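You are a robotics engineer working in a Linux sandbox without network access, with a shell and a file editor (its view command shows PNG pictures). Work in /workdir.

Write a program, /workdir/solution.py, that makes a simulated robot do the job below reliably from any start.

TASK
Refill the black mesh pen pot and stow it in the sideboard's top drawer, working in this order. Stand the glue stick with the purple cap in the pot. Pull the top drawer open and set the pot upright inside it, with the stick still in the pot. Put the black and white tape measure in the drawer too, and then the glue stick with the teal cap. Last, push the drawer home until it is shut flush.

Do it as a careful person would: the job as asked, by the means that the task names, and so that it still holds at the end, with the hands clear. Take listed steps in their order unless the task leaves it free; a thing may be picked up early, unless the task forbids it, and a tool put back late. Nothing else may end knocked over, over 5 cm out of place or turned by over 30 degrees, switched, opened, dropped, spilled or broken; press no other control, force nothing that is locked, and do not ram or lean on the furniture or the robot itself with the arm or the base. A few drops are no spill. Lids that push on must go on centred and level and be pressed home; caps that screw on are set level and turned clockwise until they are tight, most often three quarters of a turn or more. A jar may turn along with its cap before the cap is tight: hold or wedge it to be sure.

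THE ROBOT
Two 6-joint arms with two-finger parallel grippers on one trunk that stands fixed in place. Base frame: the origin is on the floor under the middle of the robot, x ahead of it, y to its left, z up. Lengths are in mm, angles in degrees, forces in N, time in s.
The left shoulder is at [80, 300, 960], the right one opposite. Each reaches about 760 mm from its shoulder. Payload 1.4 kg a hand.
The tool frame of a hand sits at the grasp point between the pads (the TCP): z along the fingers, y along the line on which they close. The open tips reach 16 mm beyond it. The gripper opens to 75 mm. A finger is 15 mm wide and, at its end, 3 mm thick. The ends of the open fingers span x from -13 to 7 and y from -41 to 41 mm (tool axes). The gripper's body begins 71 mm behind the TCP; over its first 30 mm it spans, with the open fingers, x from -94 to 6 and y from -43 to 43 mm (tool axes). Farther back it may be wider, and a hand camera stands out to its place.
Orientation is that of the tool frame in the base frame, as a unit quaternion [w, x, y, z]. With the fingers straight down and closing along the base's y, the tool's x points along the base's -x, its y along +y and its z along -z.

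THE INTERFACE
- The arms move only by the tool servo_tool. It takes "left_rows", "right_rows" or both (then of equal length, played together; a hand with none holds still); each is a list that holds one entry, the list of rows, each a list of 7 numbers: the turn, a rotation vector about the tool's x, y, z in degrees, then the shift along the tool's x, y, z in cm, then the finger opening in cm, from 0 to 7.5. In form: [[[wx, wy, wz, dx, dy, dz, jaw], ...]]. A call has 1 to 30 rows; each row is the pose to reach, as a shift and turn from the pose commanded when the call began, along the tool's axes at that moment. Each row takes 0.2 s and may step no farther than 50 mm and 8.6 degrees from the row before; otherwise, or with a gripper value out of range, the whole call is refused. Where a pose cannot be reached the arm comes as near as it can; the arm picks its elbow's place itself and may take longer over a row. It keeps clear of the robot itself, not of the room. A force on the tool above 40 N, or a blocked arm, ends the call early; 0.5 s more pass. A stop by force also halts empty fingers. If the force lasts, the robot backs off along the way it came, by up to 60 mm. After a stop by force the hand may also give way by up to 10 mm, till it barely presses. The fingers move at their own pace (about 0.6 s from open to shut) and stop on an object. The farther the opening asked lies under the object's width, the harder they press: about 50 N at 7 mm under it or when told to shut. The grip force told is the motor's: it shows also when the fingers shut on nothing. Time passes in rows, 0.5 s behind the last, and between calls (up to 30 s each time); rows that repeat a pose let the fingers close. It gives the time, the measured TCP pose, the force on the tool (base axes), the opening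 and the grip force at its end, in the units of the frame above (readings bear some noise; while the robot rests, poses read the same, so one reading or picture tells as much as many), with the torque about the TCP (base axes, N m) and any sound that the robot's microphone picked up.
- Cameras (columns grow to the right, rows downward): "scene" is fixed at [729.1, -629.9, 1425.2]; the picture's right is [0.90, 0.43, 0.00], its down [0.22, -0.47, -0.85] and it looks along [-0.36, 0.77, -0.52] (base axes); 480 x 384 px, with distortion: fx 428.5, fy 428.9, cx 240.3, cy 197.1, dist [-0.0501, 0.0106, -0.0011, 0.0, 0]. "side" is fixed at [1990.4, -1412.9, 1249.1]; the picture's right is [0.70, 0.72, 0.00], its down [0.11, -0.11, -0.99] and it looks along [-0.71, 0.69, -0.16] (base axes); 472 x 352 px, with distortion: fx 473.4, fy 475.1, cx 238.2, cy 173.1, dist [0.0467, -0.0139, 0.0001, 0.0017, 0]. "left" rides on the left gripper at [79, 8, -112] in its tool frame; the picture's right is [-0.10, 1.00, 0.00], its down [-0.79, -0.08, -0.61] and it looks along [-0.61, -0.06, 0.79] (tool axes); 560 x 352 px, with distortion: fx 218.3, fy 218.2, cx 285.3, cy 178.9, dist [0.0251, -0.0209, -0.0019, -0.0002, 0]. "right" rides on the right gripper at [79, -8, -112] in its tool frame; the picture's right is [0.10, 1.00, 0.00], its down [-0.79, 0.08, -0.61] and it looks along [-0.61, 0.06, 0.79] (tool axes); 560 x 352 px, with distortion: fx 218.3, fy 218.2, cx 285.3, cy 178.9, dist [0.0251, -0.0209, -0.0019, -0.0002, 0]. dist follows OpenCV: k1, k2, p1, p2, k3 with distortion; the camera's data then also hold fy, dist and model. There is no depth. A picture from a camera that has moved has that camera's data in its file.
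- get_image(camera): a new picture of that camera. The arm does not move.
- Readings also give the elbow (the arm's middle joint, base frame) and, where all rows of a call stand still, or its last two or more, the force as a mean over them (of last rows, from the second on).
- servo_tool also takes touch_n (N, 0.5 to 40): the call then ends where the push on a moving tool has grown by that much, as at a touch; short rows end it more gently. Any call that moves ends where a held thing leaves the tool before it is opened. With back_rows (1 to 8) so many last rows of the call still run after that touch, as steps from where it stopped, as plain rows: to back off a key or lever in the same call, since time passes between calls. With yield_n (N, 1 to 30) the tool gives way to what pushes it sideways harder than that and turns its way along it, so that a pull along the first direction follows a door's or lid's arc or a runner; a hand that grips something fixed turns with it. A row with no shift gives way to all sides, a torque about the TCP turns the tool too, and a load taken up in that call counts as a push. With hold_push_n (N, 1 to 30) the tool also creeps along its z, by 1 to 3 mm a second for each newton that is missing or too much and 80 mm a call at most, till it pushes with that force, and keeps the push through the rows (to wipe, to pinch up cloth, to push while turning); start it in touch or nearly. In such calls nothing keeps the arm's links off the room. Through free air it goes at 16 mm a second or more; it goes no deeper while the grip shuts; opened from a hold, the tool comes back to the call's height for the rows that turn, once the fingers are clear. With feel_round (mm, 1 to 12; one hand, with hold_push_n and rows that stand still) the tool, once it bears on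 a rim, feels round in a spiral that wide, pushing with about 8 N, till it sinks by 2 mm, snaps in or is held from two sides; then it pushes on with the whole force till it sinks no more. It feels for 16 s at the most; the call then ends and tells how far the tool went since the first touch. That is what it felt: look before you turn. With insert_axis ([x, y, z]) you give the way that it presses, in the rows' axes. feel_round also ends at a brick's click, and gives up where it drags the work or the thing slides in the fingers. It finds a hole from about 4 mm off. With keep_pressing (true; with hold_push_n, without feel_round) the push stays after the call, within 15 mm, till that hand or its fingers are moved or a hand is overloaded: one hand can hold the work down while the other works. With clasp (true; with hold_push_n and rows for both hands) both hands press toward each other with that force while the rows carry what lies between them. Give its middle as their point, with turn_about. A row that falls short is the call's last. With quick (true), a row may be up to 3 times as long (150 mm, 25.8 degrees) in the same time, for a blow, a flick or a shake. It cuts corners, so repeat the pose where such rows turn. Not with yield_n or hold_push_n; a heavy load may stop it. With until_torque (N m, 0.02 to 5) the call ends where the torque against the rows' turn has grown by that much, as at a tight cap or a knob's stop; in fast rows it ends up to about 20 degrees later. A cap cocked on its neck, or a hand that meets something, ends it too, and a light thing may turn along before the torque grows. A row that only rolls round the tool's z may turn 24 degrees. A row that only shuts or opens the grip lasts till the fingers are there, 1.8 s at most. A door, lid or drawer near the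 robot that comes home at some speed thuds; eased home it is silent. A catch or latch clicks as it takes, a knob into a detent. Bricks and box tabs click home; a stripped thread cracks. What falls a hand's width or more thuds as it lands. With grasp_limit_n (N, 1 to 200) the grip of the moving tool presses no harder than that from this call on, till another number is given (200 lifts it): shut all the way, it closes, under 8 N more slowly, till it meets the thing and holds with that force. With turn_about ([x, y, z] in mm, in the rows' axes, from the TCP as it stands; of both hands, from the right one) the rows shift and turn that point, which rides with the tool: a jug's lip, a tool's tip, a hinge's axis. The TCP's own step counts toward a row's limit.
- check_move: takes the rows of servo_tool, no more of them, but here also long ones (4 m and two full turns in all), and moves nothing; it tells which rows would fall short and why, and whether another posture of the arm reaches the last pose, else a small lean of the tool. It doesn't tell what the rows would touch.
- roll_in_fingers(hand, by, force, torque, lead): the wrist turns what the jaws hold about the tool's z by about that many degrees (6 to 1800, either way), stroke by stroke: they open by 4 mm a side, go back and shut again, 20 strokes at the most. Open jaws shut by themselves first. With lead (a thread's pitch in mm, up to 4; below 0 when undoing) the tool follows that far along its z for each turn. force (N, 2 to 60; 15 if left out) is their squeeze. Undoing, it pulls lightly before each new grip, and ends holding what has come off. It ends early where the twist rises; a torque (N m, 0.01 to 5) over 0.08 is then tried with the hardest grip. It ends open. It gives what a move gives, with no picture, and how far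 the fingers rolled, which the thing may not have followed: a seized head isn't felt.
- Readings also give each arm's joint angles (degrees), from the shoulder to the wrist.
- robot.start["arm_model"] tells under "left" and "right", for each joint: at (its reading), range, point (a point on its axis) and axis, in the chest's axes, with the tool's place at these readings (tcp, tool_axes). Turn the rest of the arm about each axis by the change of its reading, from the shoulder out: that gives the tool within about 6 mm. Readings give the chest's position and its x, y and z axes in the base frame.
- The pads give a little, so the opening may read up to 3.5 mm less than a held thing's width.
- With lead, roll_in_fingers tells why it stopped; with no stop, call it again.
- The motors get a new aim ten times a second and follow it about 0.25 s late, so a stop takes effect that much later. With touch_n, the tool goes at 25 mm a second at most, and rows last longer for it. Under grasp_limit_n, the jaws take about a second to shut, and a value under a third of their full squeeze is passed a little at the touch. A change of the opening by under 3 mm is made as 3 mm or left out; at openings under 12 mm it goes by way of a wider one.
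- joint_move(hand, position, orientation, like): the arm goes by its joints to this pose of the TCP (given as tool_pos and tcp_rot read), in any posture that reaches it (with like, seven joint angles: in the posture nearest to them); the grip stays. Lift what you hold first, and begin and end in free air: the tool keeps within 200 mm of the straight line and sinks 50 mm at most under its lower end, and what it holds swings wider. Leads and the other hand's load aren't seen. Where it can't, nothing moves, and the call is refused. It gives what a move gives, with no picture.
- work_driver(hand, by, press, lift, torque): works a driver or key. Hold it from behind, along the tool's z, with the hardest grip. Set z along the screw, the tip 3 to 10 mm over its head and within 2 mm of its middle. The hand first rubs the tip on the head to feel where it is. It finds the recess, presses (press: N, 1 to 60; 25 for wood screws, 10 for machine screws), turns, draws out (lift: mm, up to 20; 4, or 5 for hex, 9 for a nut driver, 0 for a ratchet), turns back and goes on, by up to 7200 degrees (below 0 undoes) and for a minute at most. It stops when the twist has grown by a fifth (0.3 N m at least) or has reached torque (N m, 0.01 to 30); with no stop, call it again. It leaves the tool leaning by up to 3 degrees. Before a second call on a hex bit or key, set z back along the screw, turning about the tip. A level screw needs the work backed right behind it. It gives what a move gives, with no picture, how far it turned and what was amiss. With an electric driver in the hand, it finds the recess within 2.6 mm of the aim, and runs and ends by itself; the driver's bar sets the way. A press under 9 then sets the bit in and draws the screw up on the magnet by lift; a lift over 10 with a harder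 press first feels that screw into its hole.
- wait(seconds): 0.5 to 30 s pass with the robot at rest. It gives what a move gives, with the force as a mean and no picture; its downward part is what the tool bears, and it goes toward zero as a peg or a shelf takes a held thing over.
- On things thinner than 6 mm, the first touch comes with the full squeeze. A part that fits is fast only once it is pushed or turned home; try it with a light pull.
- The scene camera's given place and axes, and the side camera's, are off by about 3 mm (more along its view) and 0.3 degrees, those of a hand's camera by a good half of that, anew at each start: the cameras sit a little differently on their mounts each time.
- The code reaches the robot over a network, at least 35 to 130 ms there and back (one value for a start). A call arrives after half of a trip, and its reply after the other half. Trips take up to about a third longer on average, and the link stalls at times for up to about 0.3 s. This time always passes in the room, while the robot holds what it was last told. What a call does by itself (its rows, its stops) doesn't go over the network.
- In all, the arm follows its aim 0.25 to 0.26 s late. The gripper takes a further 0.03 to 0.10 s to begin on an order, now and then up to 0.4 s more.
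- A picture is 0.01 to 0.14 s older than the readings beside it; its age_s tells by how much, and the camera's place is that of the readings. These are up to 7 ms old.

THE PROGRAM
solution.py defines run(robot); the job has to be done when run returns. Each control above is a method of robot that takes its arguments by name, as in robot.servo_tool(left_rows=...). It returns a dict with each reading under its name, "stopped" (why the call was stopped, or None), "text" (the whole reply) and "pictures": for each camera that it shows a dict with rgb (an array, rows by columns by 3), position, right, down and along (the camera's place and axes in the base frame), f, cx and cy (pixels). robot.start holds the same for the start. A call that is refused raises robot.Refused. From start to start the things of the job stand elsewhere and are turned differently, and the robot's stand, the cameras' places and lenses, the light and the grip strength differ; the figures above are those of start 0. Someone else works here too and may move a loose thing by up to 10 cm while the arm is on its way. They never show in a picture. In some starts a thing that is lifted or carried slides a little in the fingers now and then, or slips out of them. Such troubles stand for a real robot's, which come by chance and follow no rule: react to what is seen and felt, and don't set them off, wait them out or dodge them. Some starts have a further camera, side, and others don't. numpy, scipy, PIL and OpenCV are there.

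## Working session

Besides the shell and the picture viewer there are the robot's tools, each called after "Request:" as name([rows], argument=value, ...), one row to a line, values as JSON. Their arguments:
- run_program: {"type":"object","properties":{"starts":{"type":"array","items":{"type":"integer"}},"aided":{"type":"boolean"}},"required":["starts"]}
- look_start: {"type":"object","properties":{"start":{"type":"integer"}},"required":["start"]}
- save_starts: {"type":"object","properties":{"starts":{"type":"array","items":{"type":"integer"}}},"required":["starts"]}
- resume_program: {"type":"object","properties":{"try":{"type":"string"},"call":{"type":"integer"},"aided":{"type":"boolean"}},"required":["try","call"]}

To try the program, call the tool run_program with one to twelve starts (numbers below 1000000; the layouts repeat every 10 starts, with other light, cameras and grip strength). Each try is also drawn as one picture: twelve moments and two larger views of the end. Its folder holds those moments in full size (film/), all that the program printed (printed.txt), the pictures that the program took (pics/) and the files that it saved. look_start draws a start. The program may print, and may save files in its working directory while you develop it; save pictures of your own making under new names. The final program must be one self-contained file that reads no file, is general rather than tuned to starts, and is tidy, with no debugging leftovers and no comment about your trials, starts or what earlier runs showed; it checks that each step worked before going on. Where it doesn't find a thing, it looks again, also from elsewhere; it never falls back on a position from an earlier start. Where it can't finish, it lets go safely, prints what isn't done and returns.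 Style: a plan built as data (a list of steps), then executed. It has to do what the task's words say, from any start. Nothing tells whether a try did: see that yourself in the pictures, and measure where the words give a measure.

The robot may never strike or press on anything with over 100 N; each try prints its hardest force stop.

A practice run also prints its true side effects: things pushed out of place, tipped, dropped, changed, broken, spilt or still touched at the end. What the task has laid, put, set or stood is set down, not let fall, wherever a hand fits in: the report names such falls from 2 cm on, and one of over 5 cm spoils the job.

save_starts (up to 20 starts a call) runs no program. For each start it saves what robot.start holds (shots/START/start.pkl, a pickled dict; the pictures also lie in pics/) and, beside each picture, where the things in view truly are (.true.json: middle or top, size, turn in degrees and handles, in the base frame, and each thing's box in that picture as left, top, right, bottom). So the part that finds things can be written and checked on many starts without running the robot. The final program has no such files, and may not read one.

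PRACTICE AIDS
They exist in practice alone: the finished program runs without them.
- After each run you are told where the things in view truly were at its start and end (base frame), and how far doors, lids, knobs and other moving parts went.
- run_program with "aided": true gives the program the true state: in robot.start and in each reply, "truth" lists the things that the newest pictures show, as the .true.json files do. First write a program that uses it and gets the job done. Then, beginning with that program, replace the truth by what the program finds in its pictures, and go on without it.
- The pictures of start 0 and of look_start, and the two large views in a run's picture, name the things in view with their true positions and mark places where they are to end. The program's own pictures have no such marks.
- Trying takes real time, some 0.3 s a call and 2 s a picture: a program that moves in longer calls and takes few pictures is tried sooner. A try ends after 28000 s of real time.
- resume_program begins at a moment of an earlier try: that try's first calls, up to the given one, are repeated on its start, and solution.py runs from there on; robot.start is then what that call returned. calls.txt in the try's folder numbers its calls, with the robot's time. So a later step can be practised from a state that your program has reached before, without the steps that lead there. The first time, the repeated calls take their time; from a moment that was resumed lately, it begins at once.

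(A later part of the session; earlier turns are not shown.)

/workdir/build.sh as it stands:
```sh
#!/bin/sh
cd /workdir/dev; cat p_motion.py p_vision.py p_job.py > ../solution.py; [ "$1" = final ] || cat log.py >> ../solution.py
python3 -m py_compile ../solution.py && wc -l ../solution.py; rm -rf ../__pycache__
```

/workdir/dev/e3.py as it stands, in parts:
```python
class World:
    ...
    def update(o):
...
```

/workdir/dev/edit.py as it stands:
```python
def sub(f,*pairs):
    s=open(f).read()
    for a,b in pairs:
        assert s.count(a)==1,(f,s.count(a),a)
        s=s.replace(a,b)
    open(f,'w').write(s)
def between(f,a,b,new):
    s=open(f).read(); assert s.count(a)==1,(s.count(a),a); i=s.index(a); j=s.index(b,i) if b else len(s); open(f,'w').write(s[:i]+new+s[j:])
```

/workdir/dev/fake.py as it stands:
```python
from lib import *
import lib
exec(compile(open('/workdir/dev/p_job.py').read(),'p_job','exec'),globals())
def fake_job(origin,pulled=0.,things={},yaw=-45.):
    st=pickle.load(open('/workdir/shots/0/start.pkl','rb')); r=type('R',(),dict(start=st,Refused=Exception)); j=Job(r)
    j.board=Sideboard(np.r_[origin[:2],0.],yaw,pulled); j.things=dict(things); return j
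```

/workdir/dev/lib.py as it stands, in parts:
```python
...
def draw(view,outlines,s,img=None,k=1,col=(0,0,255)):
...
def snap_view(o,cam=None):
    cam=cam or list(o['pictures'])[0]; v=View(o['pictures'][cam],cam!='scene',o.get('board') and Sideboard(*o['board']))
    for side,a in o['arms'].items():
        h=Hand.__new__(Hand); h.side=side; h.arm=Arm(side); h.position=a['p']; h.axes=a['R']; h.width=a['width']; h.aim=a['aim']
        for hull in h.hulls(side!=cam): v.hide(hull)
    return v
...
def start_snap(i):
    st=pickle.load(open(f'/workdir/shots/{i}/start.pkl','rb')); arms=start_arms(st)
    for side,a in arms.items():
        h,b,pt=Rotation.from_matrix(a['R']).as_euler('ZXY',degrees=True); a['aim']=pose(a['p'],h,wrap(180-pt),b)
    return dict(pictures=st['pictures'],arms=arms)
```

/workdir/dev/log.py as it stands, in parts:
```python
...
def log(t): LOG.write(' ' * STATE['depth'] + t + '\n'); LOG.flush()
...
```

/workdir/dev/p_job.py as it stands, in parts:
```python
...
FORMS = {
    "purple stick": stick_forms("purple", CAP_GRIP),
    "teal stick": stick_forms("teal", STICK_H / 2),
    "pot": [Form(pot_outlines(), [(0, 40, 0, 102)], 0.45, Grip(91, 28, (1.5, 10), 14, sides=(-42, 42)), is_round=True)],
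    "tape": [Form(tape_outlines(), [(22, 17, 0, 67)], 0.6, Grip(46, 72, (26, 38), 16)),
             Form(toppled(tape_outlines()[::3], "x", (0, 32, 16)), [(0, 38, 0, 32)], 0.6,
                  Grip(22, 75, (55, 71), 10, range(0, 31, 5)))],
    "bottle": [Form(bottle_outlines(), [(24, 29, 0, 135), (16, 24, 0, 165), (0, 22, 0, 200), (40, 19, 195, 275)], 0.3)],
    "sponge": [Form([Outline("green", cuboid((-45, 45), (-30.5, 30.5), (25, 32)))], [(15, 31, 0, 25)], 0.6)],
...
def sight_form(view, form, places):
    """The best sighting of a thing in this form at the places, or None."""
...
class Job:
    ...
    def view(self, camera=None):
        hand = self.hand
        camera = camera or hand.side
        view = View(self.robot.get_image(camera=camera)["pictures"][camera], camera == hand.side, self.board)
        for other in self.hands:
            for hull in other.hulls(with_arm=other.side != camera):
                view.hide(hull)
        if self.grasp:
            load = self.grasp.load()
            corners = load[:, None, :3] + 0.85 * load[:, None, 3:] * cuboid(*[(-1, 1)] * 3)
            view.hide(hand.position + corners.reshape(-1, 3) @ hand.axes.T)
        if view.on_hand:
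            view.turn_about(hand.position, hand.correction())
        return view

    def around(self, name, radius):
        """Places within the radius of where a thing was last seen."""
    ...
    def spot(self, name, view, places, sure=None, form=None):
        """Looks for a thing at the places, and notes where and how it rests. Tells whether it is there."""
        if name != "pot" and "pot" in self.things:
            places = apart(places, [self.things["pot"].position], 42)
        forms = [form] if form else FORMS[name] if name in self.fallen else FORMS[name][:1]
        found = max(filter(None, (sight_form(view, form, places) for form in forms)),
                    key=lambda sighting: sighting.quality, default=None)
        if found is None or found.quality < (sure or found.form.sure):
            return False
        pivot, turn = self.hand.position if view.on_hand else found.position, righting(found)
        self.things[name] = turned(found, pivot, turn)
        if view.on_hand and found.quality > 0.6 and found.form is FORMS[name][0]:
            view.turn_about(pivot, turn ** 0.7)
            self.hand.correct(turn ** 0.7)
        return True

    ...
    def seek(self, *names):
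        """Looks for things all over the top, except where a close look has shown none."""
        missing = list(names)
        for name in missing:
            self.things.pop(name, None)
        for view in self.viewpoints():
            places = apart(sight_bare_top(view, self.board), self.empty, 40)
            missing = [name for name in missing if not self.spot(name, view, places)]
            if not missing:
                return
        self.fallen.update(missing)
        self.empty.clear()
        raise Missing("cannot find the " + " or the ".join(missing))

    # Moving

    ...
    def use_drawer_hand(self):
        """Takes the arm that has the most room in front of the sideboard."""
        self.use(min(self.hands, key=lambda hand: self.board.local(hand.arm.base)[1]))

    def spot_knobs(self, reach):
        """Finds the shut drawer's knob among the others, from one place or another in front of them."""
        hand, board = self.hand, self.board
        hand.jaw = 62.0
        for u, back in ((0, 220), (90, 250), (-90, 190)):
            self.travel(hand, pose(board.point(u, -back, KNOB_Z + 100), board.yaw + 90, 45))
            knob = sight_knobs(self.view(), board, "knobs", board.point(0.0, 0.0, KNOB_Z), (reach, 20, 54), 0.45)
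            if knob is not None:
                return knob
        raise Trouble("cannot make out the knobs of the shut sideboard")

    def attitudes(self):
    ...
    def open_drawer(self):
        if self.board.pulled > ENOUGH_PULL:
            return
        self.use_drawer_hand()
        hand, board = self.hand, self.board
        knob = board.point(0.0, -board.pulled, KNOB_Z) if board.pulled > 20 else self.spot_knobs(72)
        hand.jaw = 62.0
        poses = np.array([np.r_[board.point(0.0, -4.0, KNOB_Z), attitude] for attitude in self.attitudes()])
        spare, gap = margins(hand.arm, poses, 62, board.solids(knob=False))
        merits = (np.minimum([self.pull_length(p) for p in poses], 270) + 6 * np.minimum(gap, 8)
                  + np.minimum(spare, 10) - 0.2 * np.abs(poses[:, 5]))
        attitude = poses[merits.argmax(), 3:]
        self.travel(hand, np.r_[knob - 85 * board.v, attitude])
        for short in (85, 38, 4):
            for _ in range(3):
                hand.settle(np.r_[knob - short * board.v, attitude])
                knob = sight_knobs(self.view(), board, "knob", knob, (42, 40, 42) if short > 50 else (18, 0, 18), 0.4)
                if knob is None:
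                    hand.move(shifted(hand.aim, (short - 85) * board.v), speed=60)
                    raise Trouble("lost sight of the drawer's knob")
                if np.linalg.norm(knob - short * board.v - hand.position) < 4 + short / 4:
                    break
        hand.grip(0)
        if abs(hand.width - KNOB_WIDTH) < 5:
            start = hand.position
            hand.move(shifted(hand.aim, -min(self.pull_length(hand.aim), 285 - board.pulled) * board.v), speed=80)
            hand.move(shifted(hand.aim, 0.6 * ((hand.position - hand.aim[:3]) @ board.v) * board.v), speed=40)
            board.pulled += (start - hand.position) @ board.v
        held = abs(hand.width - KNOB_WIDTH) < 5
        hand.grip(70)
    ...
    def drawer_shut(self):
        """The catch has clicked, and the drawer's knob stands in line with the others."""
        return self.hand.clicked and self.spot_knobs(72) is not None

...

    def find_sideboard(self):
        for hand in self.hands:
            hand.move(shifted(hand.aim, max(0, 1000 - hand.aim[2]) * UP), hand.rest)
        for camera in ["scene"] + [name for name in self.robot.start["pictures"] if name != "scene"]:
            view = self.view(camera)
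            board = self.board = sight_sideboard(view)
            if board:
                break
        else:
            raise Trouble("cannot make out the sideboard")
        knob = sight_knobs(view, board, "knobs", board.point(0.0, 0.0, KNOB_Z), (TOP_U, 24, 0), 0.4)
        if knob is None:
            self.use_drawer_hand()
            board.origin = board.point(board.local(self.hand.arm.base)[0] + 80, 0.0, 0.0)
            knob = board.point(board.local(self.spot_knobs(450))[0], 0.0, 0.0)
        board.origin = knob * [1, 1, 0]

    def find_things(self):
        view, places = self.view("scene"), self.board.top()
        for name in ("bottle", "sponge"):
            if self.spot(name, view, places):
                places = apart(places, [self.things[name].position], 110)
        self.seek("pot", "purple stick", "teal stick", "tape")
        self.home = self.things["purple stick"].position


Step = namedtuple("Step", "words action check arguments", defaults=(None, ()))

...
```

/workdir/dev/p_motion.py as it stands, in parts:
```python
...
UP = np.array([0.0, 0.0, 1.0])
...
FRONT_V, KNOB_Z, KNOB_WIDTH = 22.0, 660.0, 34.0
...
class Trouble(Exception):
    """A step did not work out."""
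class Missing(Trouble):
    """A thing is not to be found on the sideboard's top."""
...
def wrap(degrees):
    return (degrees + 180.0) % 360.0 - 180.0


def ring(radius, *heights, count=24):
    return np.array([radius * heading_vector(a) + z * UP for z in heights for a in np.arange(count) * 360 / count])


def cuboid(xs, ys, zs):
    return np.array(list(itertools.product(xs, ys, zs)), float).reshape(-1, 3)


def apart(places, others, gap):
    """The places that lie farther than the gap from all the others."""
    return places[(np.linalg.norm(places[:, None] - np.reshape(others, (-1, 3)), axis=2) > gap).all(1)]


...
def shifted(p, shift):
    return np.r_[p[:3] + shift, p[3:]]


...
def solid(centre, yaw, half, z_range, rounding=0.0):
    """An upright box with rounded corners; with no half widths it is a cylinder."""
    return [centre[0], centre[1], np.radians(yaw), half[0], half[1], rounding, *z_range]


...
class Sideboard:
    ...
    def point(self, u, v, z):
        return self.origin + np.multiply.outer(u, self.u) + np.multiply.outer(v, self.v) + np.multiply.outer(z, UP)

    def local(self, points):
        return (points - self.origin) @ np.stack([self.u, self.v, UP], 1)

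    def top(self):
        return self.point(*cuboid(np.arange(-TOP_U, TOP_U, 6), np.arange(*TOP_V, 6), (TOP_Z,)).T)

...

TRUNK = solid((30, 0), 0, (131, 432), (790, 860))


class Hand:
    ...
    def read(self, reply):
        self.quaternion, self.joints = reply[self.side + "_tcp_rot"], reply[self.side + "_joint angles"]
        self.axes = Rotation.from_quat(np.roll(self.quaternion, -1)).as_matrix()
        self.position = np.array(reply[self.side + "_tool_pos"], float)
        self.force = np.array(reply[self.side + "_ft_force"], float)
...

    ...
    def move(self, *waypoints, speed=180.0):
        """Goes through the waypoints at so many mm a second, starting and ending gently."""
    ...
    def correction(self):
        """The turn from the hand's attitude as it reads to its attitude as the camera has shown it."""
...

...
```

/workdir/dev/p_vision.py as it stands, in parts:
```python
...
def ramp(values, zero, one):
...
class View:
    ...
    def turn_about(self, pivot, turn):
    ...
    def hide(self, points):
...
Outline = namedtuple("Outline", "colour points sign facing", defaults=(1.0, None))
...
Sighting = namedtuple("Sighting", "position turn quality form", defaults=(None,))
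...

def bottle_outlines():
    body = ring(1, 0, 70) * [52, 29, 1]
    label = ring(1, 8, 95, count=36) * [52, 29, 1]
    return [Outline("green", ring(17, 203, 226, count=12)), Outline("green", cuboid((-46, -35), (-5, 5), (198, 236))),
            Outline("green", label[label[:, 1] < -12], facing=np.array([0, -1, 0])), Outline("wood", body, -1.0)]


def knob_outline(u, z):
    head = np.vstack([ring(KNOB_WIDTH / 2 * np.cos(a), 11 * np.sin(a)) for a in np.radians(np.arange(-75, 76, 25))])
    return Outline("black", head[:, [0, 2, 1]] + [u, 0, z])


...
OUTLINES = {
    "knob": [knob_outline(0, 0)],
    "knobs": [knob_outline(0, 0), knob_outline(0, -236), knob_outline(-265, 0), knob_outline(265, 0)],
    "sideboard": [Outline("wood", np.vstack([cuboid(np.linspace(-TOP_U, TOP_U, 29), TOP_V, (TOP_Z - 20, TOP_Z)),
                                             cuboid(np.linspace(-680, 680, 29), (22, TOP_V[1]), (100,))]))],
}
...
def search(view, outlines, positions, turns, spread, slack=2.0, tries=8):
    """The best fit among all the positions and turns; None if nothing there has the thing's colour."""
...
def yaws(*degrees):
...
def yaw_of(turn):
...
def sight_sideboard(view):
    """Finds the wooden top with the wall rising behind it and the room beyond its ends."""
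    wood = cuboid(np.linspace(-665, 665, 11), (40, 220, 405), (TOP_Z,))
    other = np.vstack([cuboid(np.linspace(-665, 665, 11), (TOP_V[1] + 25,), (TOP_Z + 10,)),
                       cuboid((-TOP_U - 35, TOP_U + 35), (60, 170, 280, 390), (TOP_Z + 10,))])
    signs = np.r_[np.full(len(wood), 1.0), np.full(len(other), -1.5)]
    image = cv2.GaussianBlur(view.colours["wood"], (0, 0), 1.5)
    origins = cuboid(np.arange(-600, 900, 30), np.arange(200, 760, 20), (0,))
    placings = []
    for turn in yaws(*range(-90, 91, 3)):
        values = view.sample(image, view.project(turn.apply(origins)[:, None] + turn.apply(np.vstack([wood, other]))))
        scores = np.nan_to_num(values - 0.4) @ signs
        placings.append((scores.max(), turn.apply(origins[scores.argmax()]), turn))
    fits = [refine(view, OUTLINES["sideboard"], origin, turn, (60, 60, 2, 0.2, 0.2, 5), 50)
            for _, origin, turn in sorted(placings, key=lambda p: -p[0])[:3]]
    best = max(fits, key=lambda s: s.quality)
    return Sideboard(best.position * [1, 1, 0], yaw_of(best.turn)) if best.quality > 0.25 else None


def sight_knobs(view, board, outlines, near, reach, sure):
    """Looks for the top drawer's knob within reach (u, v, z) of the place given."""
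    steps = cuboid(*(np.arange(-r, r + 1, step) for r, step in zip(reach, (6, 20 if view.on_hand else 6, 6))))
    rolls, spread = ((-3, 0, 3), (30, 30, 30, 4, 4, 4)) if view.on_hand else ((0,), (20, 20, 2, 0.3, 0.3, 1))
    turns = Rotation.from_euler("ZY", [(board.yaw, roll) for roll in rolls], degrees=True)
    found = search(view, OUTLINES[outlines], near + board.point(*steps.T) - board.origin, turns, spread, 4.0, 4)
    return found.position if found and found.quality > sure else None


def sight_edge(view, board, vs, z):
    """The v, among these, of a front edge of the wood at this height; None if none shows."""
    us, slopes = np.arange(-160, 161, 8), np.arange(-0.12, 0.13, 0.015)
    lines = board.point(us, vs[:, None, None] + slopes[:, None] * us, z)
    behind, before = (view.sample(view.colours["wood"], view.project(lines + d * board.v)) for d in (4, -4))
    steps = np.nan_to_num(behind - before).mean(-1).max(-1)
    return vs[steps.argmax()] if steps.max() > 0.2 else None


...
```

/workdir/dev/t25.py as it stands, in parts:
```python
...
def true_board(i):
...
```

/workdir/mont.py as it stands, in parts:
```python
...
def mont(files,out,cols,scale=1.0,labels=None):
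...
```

View /workdir/view/a.png

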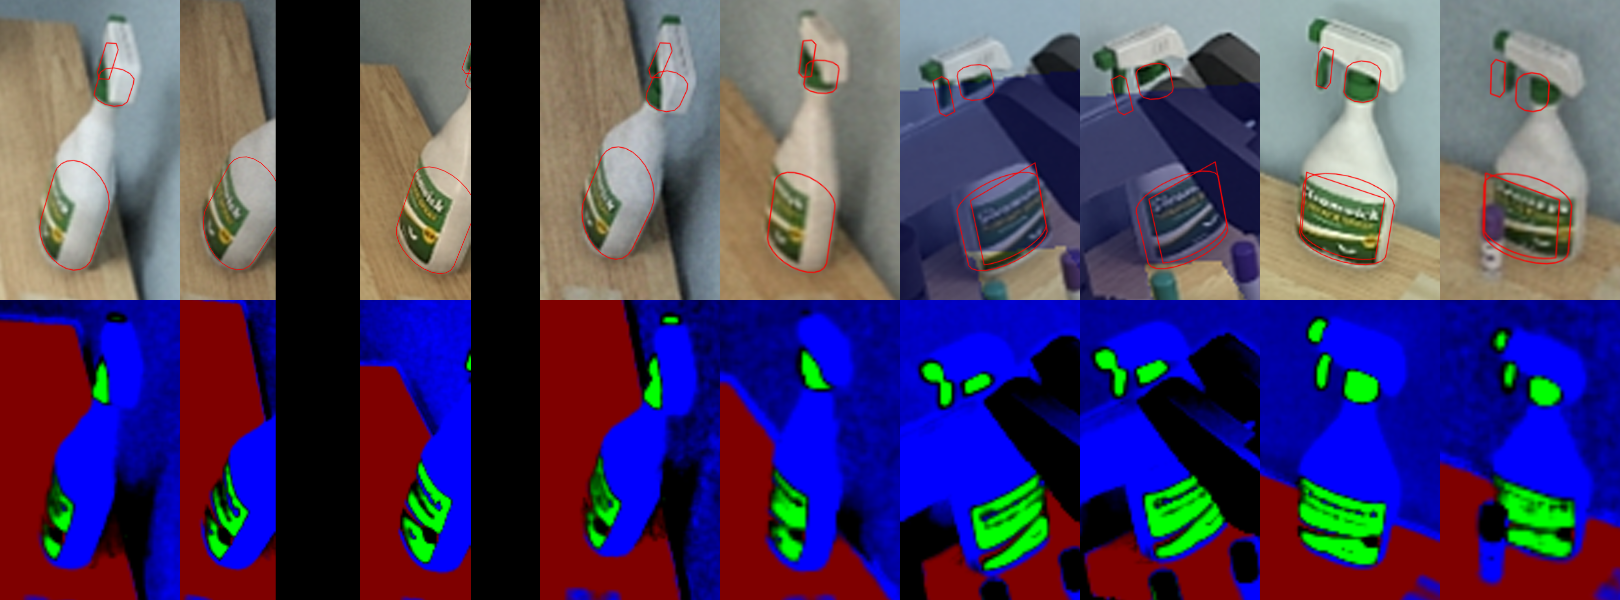

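```bash
cd /workdir/dev && cat > t27.py <<'EOF'
from t25 import *
from multiprocessing import Pool
oval=lambda *z: ring(1,*z,count=36)*[52,29,1]
label=oval(8,95); label=label[label[:,1]<-12]
sh=Outline('white',np.vstack([oval(100,125),ring(13,195)]))
lab=Outline('green',label,facing=np.array([0,-1,0])); lab2=Outline('green',label)
base=Outline('wood',oval(0,70),-1.); col=Outline('green',ring(17,203,226,count=12)); trig=Outline("green", cuboid((-46, -35), (-5, 5), (198, 236)))
V={'a':[sh,lab2],'b':[lab2,sh],'c':[lab2,sh,base],'d':[sh,lab2,base,col],'e':[lab2,sh,col]}
def one(i):
    o=start_snap(i); b=true_board(i); o['board']=(b.origin,b.yaw,0.); v=snap_view(o,'scene'); places=b.top()
    tb,ts=b.point(-270.,361.,800.),b.point(-270.,101.,800.)
    near=lambda p,r: places[np.linalg.norm(places-p,axis=1)<r]
    q=lambda s: s.quality if s else 0; out=[]
    for k,ol in V.items():
        B=FORMS['bottle'][0]._replace(outlines=ol)
        b1,b2=sight_form(v,B,near(tb,60)),sight_form(v,B,apart(places,[tb],70))
        out.append([i,q(b1),q(b2),np.linalg.norm(b1.position-tb) if b1 else -1,abs(wrap(2*(yaw_of(b1.turn)+45)))/2 if b1 else -1,*(b.local(b2.position)[:2] if b2 else (0,0))])
    return out
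if __name__=='__main__':
    RR=np.array(Pool(2).map(one,sorted(map(int,os.listdir('/workdir/shots')))[::2]+[265,275,6,226,276,208,236,258]))
    np.set_printoptions(precision=2)
    for n,k in enumerate(V):
        R=RR[:,n]; print(k,'true',np.sort(R[:,1])[:8],'false',np.sort(R[:,2])[-5:],'err',np.percentile(R[:,3],[50,90,100]),'yaw',np.percentile(R[:,4],[50,90,100]))
        print(R[np.argsort(R[:,1]-R[:,2])[:4]])
EOF
export OMP_NUM_THREADS=1 OPENBLAS_NUM_THREADS=1; time python3 t27.py
```

```text
a true [0.   0.   0.   0.3  0.3  0.41 0.41 0.47] false [0.38 0.38 0.39 0.41 0.45] err [ 7.97 14.45 68.3 ] yaw [ 1.61  3.18 66.19]
[[ 276.      0.      0.31   -1.     -1.   -373.39  283.9 ]
 [   6.      0.      0.28   -1.     -1.   -340.95  253.88]
 [   6.      0.      0.28   -1.     -1.   -340.95  253.88]
 [ 226.      0.3     0.31   68.3    66.19  243.47  264.96]]
b true [0.25 0.25 0.3  0.3  0.36 0.41 0.41 0.47] false [0.36 0.37 0.41 0.44 0.45] err [ 8.19 14.45 59.48] yaw [ 1.74  3.89 60.  ]
[[ 226.      0.25    0.26   59.48   60.   -478.76  140.55]
 [ 226.      0.25    0.26   59.48   60.   -478.76  140.55]
 [   6.      0.3     0.28    4.29    5.55 -349.7   346.62]
 [   6.      0.3     0.28    4.29    5.55 -349.7   346.62]]
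c true [0.28 0.28 0.28 0.28 0.33 0.41 0.41 0.41] false [0.32 0.34 0.35 0.35 0.38] err [ 8.18 14.05 86.02] yaw [ 2.39  4.91 66.9 ]
[[   6.      0.28    0.32   13.24   26.53 -275.59  199.48]
 [   6.      0.28    0.32   13.24   26.53 -275.59  199.48]
 [ 226.      0.28    0.28   86.02   66.9  -184.88   45.65]
 [ 226.      0.28    0.28   86.02   66.9  -184.88   45.65]]
d true [0.   0.   0.   0.31 0.31 0.37 0.37 0.37] false [0.29 0.3  0.3  0.3  0.3 ] err [ 6.83 14.82 50.09] yaw [ 2.15  4.55 41.7 ]
[[ 276.      0.      0.3    -1.     -1.   -393.7   260.37]
 [   6.      0.      0.29   -1.     -1.   -396.36  248.63]
 [   6.      0.      0.29   -1.     -1.   -396.36  248.63]
 [ 226.      0.31    0.29   50.09   41.7  -409.27  243.41]]
e true [0.25 0.25 0.29 0.29 0.33 0.36 0.36 0.4 ] false [0.29 0.29 0.29 0.3  0.32] err [ 8.83 16.17 59.48] yaw [ 1.62  3.9  60.  ]
[[ 226.      0.25    0.26   59.48   60.   -478.76  140.55]
 [ 226.      0.25    0.26   59.48   60.   -478.76  140.55]
 [   6.      0.29    0.28   38.39   32.04 -276.71  308.37]
 [   6.      0.29    0.28   38.39   32.04 -276.71  308.37]]
real	4m3.387s
user	6m53.435s
sys	0m48.883s
```

```bash
cd /workdir/dev && cat > t29.py <<'EOF'
from t25 import *
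from multiprocessing import Pool
from util import mont
TR=cuboid((-101,161),(-432,432),(790,860))
def one(i):
    o=start_snap(i); t=true_board(i); out=[i]
    for cam,mask in (('scene',0),('scene',1),('side',1)):
        v=snap_view(o,cam); v.on_hand=False
        if mask: v.hide(TR)
        Q=[]; import lib; G=sight_sideboard.__globals__; r0=G['refine']
        def rf(*a): s=r0(*a); Q.append(s.quality); return s
        G['refine']=rf; b=sight_sideboard(v); G['refine']=r0
        out+=[*t.local(b.origin)[:2],b.yaw+45,max(Q)] if b else [0,0,99,max(Q)]
    return out
if __name__=='__main__':
    R=np.array(Pool(2).map(one,sorted(map(int,os.listdir('/workdir/shots')))))
    np.set_printoptions(precision=2); np.save('/tmp/R.npy',R)
    for k in (1,5,9): print('u',np.percentile(abs(R[:,k]),[50,90,100]),'v',np.percentile(abs(R[:,k+1]),[50,90,100]),'yaw',np.percentile(abs(R[:,k+2]),[50,90,100]),'q',np.percentile(R[:,k+3],[0,10,50]))
    print(R[(abs(R[:,[3,7]])>1).any(1)|(abs(R[:,[2,6]])>15).any(1)|(abs(R[:,[1,5]])>40).any(1)])
    ims=[]
    for i in (276,226,259,220):
        o=start_snap(i); v=snap_view(o,'scene'); v.hide(TR); b=sight_sideboard(v); ims.append(draw(v,OUTLINES['sideboard'],b and Sighting(b.origin,yaws(b.yaw)[0],1)))
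    mont(ims,'/workdir/view/a.png',4,0.9)
EOF
export OMP_NUM_THREADS=1 OPENBLAS_NUM_THREADS=1; time python3 t29.py
```

```text
u [ 10.16 436.06 614.53] v [ 6.05 15.04 89.11] yaw [ 0.21  0.67 14.32] q [0.26 0.36 0.42]
u [  9.68 443.91 614.53] v [ 5.84 14.25 58.09] yaw [ 0.21  0.61 99.  ] q [0.24 0.37 0.43]
u [ 22.44 292.11 450.69] v [  5.8  217.81 418.39] yaw [ 0.56 19.05 27.  ] q [0.25 0.27 0.35]
[[   0.   -270.25  -89.11  -14.32    0.26    0.      0.     99.      0.24  388.62   82.75  -19.12    0.27]
 [   1.   -430.44  -20.07   -0.12    0.52 -430.37  -20.06   -0.12    0.53   -3.9    -4.21    0.1     0.35]
 [   2.   -460.7    -6.37    0.54    0.39 -460.7    -6.37    0.54    0.4     9.75  -12.13    0.58    0.42]
 [   6.    -13.31  -19.96    1.75    0.33  -16.9    -7.72    0.33    0.36   -8.76   -9.67   -0.24    0.33]
 [  14.   -430.38  -14.77    0.3     0.53 -430.66  -14.69    0.29    0.55  -10.91    3.9    -0.5     0.38]
 [  17.   -157.65    9.63    0.15    0.5  -157.7     9.85    0.15    0.5     5.23   -3.05    0.55    0.34]
 [ 205.     -3.27    3.     -0.05    0.41 -445.38    3.08   -0.11    0.43   34.65   -6.15    0.6     0.39]
 [ 207.     17.84  -19.72    0.4     0.41   17.84  -19.72    0.4     0.41   -0.67   -8.97    0.17    0.5 ]
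 [ 212.   -614.53   -0.68   -0.62    0.38 -614.53   -0.68   -0.62    0.38 -166.29 -220.52  -26.19    0.25]
 [ 215.   -548.68   -3.26   -0.96    0.38 -548.68   -3.26   -0.96    0.38    2.04    2.94    0.02    0.32]
 [ 221.   -429.45   -3.6    -0.11    0.55 -429.38   -3.76   -0.09    0.55  -13.93    1.83   -0.41    0.37]
 [ 222.   -426.85   -4.25   -0.04    0.51 -426.72   -4.15   -0.07    0.53    7.36   -8.23   -0.87    0.35]
 [ 223.     14.91  -16.54    0.08    0.42   13.16  -17.1     0.06    0.44    3.57   -6.22   -0.47    0.35]
 [ 225.   -437.37   -6.15   -0.06    0.54 -437.19   -6.06   -0.06    0.56    7.37  -12.16   -0.56    0.36]
 [ 228.   -169.72  -19.3    -0.34    0.48 -434.87  -16.68   -0.54    0.5  -450.69  -11.07    0.7     0.38]
 [ 230.   -430.82  -14.1     0.23    0.51 -430.82  -14.1     0.23    0.52   32.08  -13.11   -1.17    0.44]
 [ 238.     -3.31  -10.33    0.15    0.5  -367.5   -11.36    0.04    0.5   -20.12   -2.49    0.02    0.34]
 [ 243.   -582.33   15.11   -0.37    0.47    0.18   10.34   -0.39    0.45   48.38   -2.76    1.      0.35]
 [ 244.   -554.73   -0.22    0.23    0.56 -554.73   -0.22    0.23    0.56    5.32   -1.44    0.71    0.34]
 [ 245.   -423.19  -10.76    0.07    0.55 -438.03  -10.86    0.07    0.5  -147.88 -220.1   -26.55    0.26]
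 [ 246.   -422.88  -10.53    0.52    0.39 -434.23  -10.75    0.61    0.41   22.44   -2.43    0.47    0.42]
 [ 249.   -449.87  -10.96    0.38    0.54 -449.87  -10.96    0.38    0.55  -11.9     2.74   -0.21    0.38]
 [ 250.   -463.93   -2.01   -0.46    0.33 -463.93   -2.01   -0.46    0.34 -302.65    1.2    -1.67    0.3 ]
 [ 252.   -460.32  -12.76    0.5     0.48 -460.85  -12.73    0.46    0.49   48.35   -8.81   -0.08    0.3 ]
 [ 258.    -19.66    2.79   -1.05    0.39  -19.66    2.79   -1.05    0.39   -0.26    1.72    0.01    0.38]
 [ 259.   -422.72  -16.55   -0.03    0.5  -422.64  -16.34   -0.04    0.52  -13.26    2.05   -0.22    0.36]
 [ 270.   -322.12  -15.48    0.83    0.38 -322.12  -15.48    0.83    0.39 -309.78   -2.81   -0.82    0.28]
 [ 274.      0.31   -8.96    0.13    0.45 -450.65   -9.57   -0.01    0.46   -5.54   -8.41   -1.71    0.33]
 [ 275.   -453.71   10.48    0.07    0.48 -453.71   10.48    0.07    0.48   -2.86   -2.02   -0.2     0.33]
 [ 276.      7.6   -58.37    6.14    0.32    7.73  -58.09    6.09    0.34   15.65    0.56    0.37    0.43]]
real	1m3.575s
user	1m57.701s
sys	0m0.955s
```

View /workdir/view/a.png

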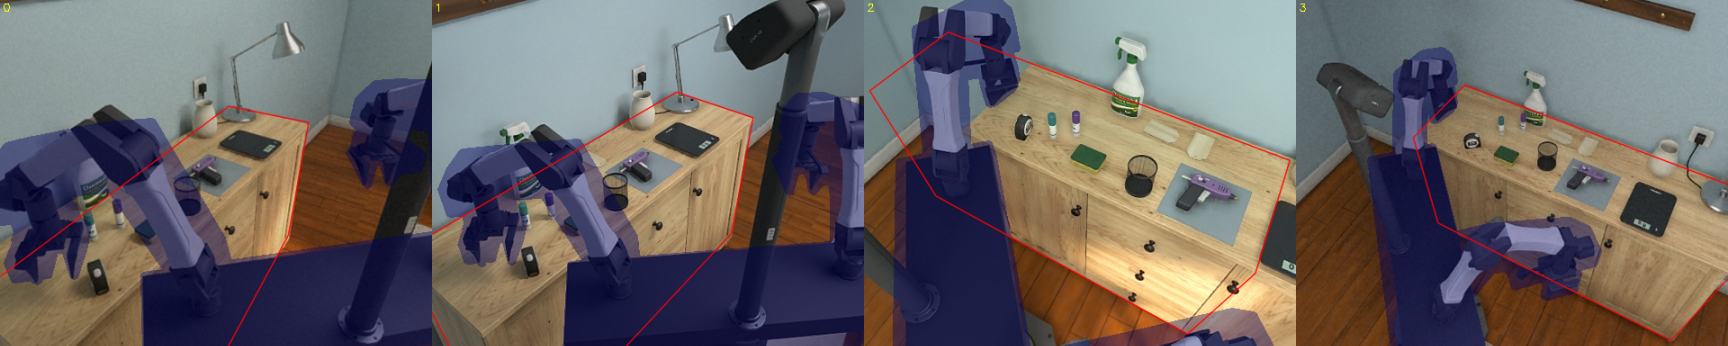

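```bash
cd /workdir/dev && cat > t30.py <<'EOF'
import re,glob,numpy as np
Y=[]
for f in sorted(glob.glob('/workdir/runs/01[2-9]_*/log.txt')+glob.glob('/workdir/runs/02*/log.txt')):
    t=open(f,errors='replace').read()
    m=re.search(r'=== open_drawer \(\).*?knob \[.*?raw S\(\[(.*?)\] yaw(-?\d+) tilt(\d+) q([\d.]+)',t,re.S); b=re.search(r'find_sideboard -> None board \(\[(.*?)\],(-?[\d.]+)',t)
    k=re.search(r'knob (\S+) .*?q([\d.]+)',t)
    if m and b: Y.append((int(m[2])+45,float(b[2])+45,float(m[4]),*(np.array(m[1].split(),float)-np.array(b[1].split(),float)-[0,0,660]),k[1]=='None',float(k[2])))
Y=np.array(Y); np.set_printoptions(precision=2,suppress=True,linewidth=200); print(len(Y)); print(np.percentile(Y,[0,5,25,50,75,95,100],axis=0)); print(Y[:,6].mean())
EOF
python3 t30.py
```

```text
47
[[ -1.    -0.8    0.61  -2.1   -6.2  -26.8    0.     0.24]
 [  0.    -0.47   0.66  -0.84  -3.95 -26.09   0.     0.27]
 [  0.    -0.15   0.7    3.85   5.7  -11.65   0.     0.48]
 [  1.     0.     0.76   6.6    9.4    1.2    0.     0.54]
 [  2.     0.1    0.8    9.35  13.45   8.9    0.     0.58]
 [  3.     0.5    0.84  16.17  19.91  25.77   1.     0.68]
 [  4.     0.6    0.86  21.3   31.7   28.2    1.     0.79]]
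0.1702127659574468
```

```bash
cd /workdir/dev && cp p_job.py p_job_v2.py && cp p_vision.py p_vision_v2.py && cp p_motion.py p_motion_v2.py && cat > e1.py <<'EOF'
from edit import *
between('p_vision.py','def bottle_outlines():','def knob_outline(','''def bottle_outlines():
    """The shoulder, the label, the foot and the collar."""
    def oval(*heights):
        return ring(1, *heights, count=36) * [52, 29, 1]

    label = oval(8, 95)
    return [Outline("white", np.vstack([oval(100, 125), ring(13, 195)])), Outline("green", label[label[:, 1] < -12]),
            Outline("wood", oval(0, 70), -1.0), Outline("green", ring(17, 203, 226, count=12))]


''')
between('p_vision.py','def sight_knobs(','def sight_edge(','''def sight_knobs(view, board, outlines, near, reach, sure):
    """Looks for the top drawer's knob within reach (u, v, z) of the place given."""
    steps = cuboid(*(np.arange(-r, r + 1, step) for r, step in zip(reach, (6, 20, 6))))
    turns = Rotation.from_euler("ZYX", cuboid((-6, 0, 6), (-3, 0, 3), (0,)) + [board.yaw, 0, 0], degrees=True)
    found = search(view, OUTLINES[outlines], near + board.point(*steps.T) - board.origin, turns,
                   (30, 30, 30, 4, 4, 4), 4.0, 4)
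    return found if found and found.quality > sure else None


''')
sub('p_vision.py',('if best.quality > 0.25 else None','if best.quality > 0.29 else None'))
sub('p_motion.py',('''TRUNK = solid((30, 0), 0, (131, 432), (790, 860))
''','''TRUNK = solid((30, 0), 0, (131, 432), (790, 860))
TRUNK_CORNERS = cuboid((-101, 161), (-432, 432), (790, 860))
'''))
sub('p_job.py',
('(40, 19, 195, 275)], 0.3)]','(40, 19, 195, 275)], 0.34)]'),
('''        if view.on_hand:
            view.turn_about(hand.position, hand.correction())
''','''        if view.on_hand:
            view.turn_about(hand.position, hand.correction())
        else:
            view.hide(TRUNK_CORNERS)
'''),
('''        if name != "pot" and "pot" in self.things:
            places = apart(places, [self.things["pot"].position], 42)
''','''        lookalike, gap = ("bottle", 110) if name == "sponge" else ("pot", 42)
        if name != lookalike and lookalike in self.things:
            places = apart(places, [self.things[lookalike].position], gap)
'''),
('''found.quality > 0.6 and found.form is FORMS[name][0]:''','''found.quality > 0.6 and found.form.grip and found.form is FORMS[name][0]:'''),
('''                return
        self.fallen.update(missing)
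        self.empty.clear()
        raise Missing("cannot find the " + " or the ".join(missing))
''','''                return
        needed = [name for name in missing if FORMS[name][0].grip]
        if needed:
            self.fallen.update(needed)
            self.empty.clear()
            raise Missing("cannot find the " + " or the ".join(needed))
'''),
('''    def spot_knobs(self, reach):
        """Finds the shut drawer's knob among the others, from one place or another in front of them."""
''','''    def spot_knobs(self, reach=(72, 20, 54)):
        """The shut drawer's knob among the others, from one place or another in front of them; or None."""
'''),
('''            knob = sight_knobs(self.view(), board, "knobs", board.point(0.0, 0.0, KNOB_Z), (reach, 20, 54), 0.45)
            if knob is not None:
                return knob
        raise Trouble("cannot make out the knobs of the shut sideboard")
''','''            knobs = sight_knobs(self.view(), board, "knobs", board.point(0.0, 0.0, KNOB_Z), reach, 0.45)
            if knobs:
                return knobs
        return None
'''),
('''        knob = board.point(0.0, -board.pulled, KNOB_Z) if board.pulled > 20 else self.spot_knobs(72)
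''','''        seen = board.pulled < 20 and self.spot_knobs()
        knob = seen.position if seen else board.point(0.0, -board.pulled, KNOB_Z)
'''),
('''                knob = sight_knobs(self.view(), board, "knob", knob, (42, 40, 42) if short > 50 else (18, 0, 18), 0.4)
                if knob is None:
''','''                seen = sight_knobs(self.view(), board, "knob", knob, (42, 40, 42) if short > 50 else (18, 0, 18), 0.4)
                if seen is None:
'''),
('''                    raise Trouble("lost sight of the drawer's knob")
''','''                    raise Trouble("lost sight of the drawer's knob")
                knob = seen.position
'''),
('self.spot_knobs(72) is not None','self.spot_knobs() is not None'))
between('p_job.py','    def find_sideboard(self):','Step = namedtuple','''    def find_sideboard(self):
        """Takes the sideboard's line from its outline, and its middle from a close look at the knobs."""
        for hand in self.hands:
            hand.move(shifted(hand.aim, max(0, 1000 - hand.aim[2]) * UP), hand.rest)
        for camera in ["scene"] + [name for name in self.robot.start["pictures"] if name != "scene"]:
            board = self.board = sight_sideboard(self.view(camera))
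            if board:
                self.use_drawer_hand()
                board.origin = board.point(board.local(self.hand.arm.base)[0] + 80, 0.0, 0.0)
                knobs = self.spot_knobs((450, 80, 54))
                if knobs:
                    break
        else:
            raise Trouble("cannot make out the sideboard")
        # The outline is the more exact of the two, but it may be far off if the robot hides most of it.
        (u, v, _), skew = board.local(knobs.position), wrap(yaw_of(knobs.turn) - board.yaw)
        doubt = max(ramp(abs(skew), 3, 5), ramp(abs(v), 40, 60))
        self.board = Sideboard(board.point(u, doubt * v, 0.0), board.yaw + doubt * skew)

    def find_things(self):
        self.seek("bottle", "sponge", "pot", "purple stick", "teal stick", "tape")
        self.home = self.things["purple stick"].position


''')
EOF
python3 e1.py && cd .. && ./build.sh && python3 -m pyflakes solution.py 2>&1 | head; grep -n "for hand in self.hands" -A3 dev/p_job.py | head -30
```

```text
1414 ../solution.py
python3.13: No module named pyflakes
194:        for hand in self.hands:
195-            self.travel(hand, hand.rest)
196-        yield self.view("scene")
197-        for u in (-300, 0, -550, 300):
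--
660:        for hand in self.hands:
661-            self.travel(hand, hand.rest)
662-
663-    def find_sideboard(self):
--
665:        for hand in self.hands:
666-            hand.move(shifted(hand.aim, max(0, 1000 - hand.aim[2]) * UP), hand.rest)
667-        for camera in ["scene"] + [name for name in self.robot.start["pictures"] if name != "scene"]:
668-            board = self.board = sight_sideboard(self.view(camera))
```

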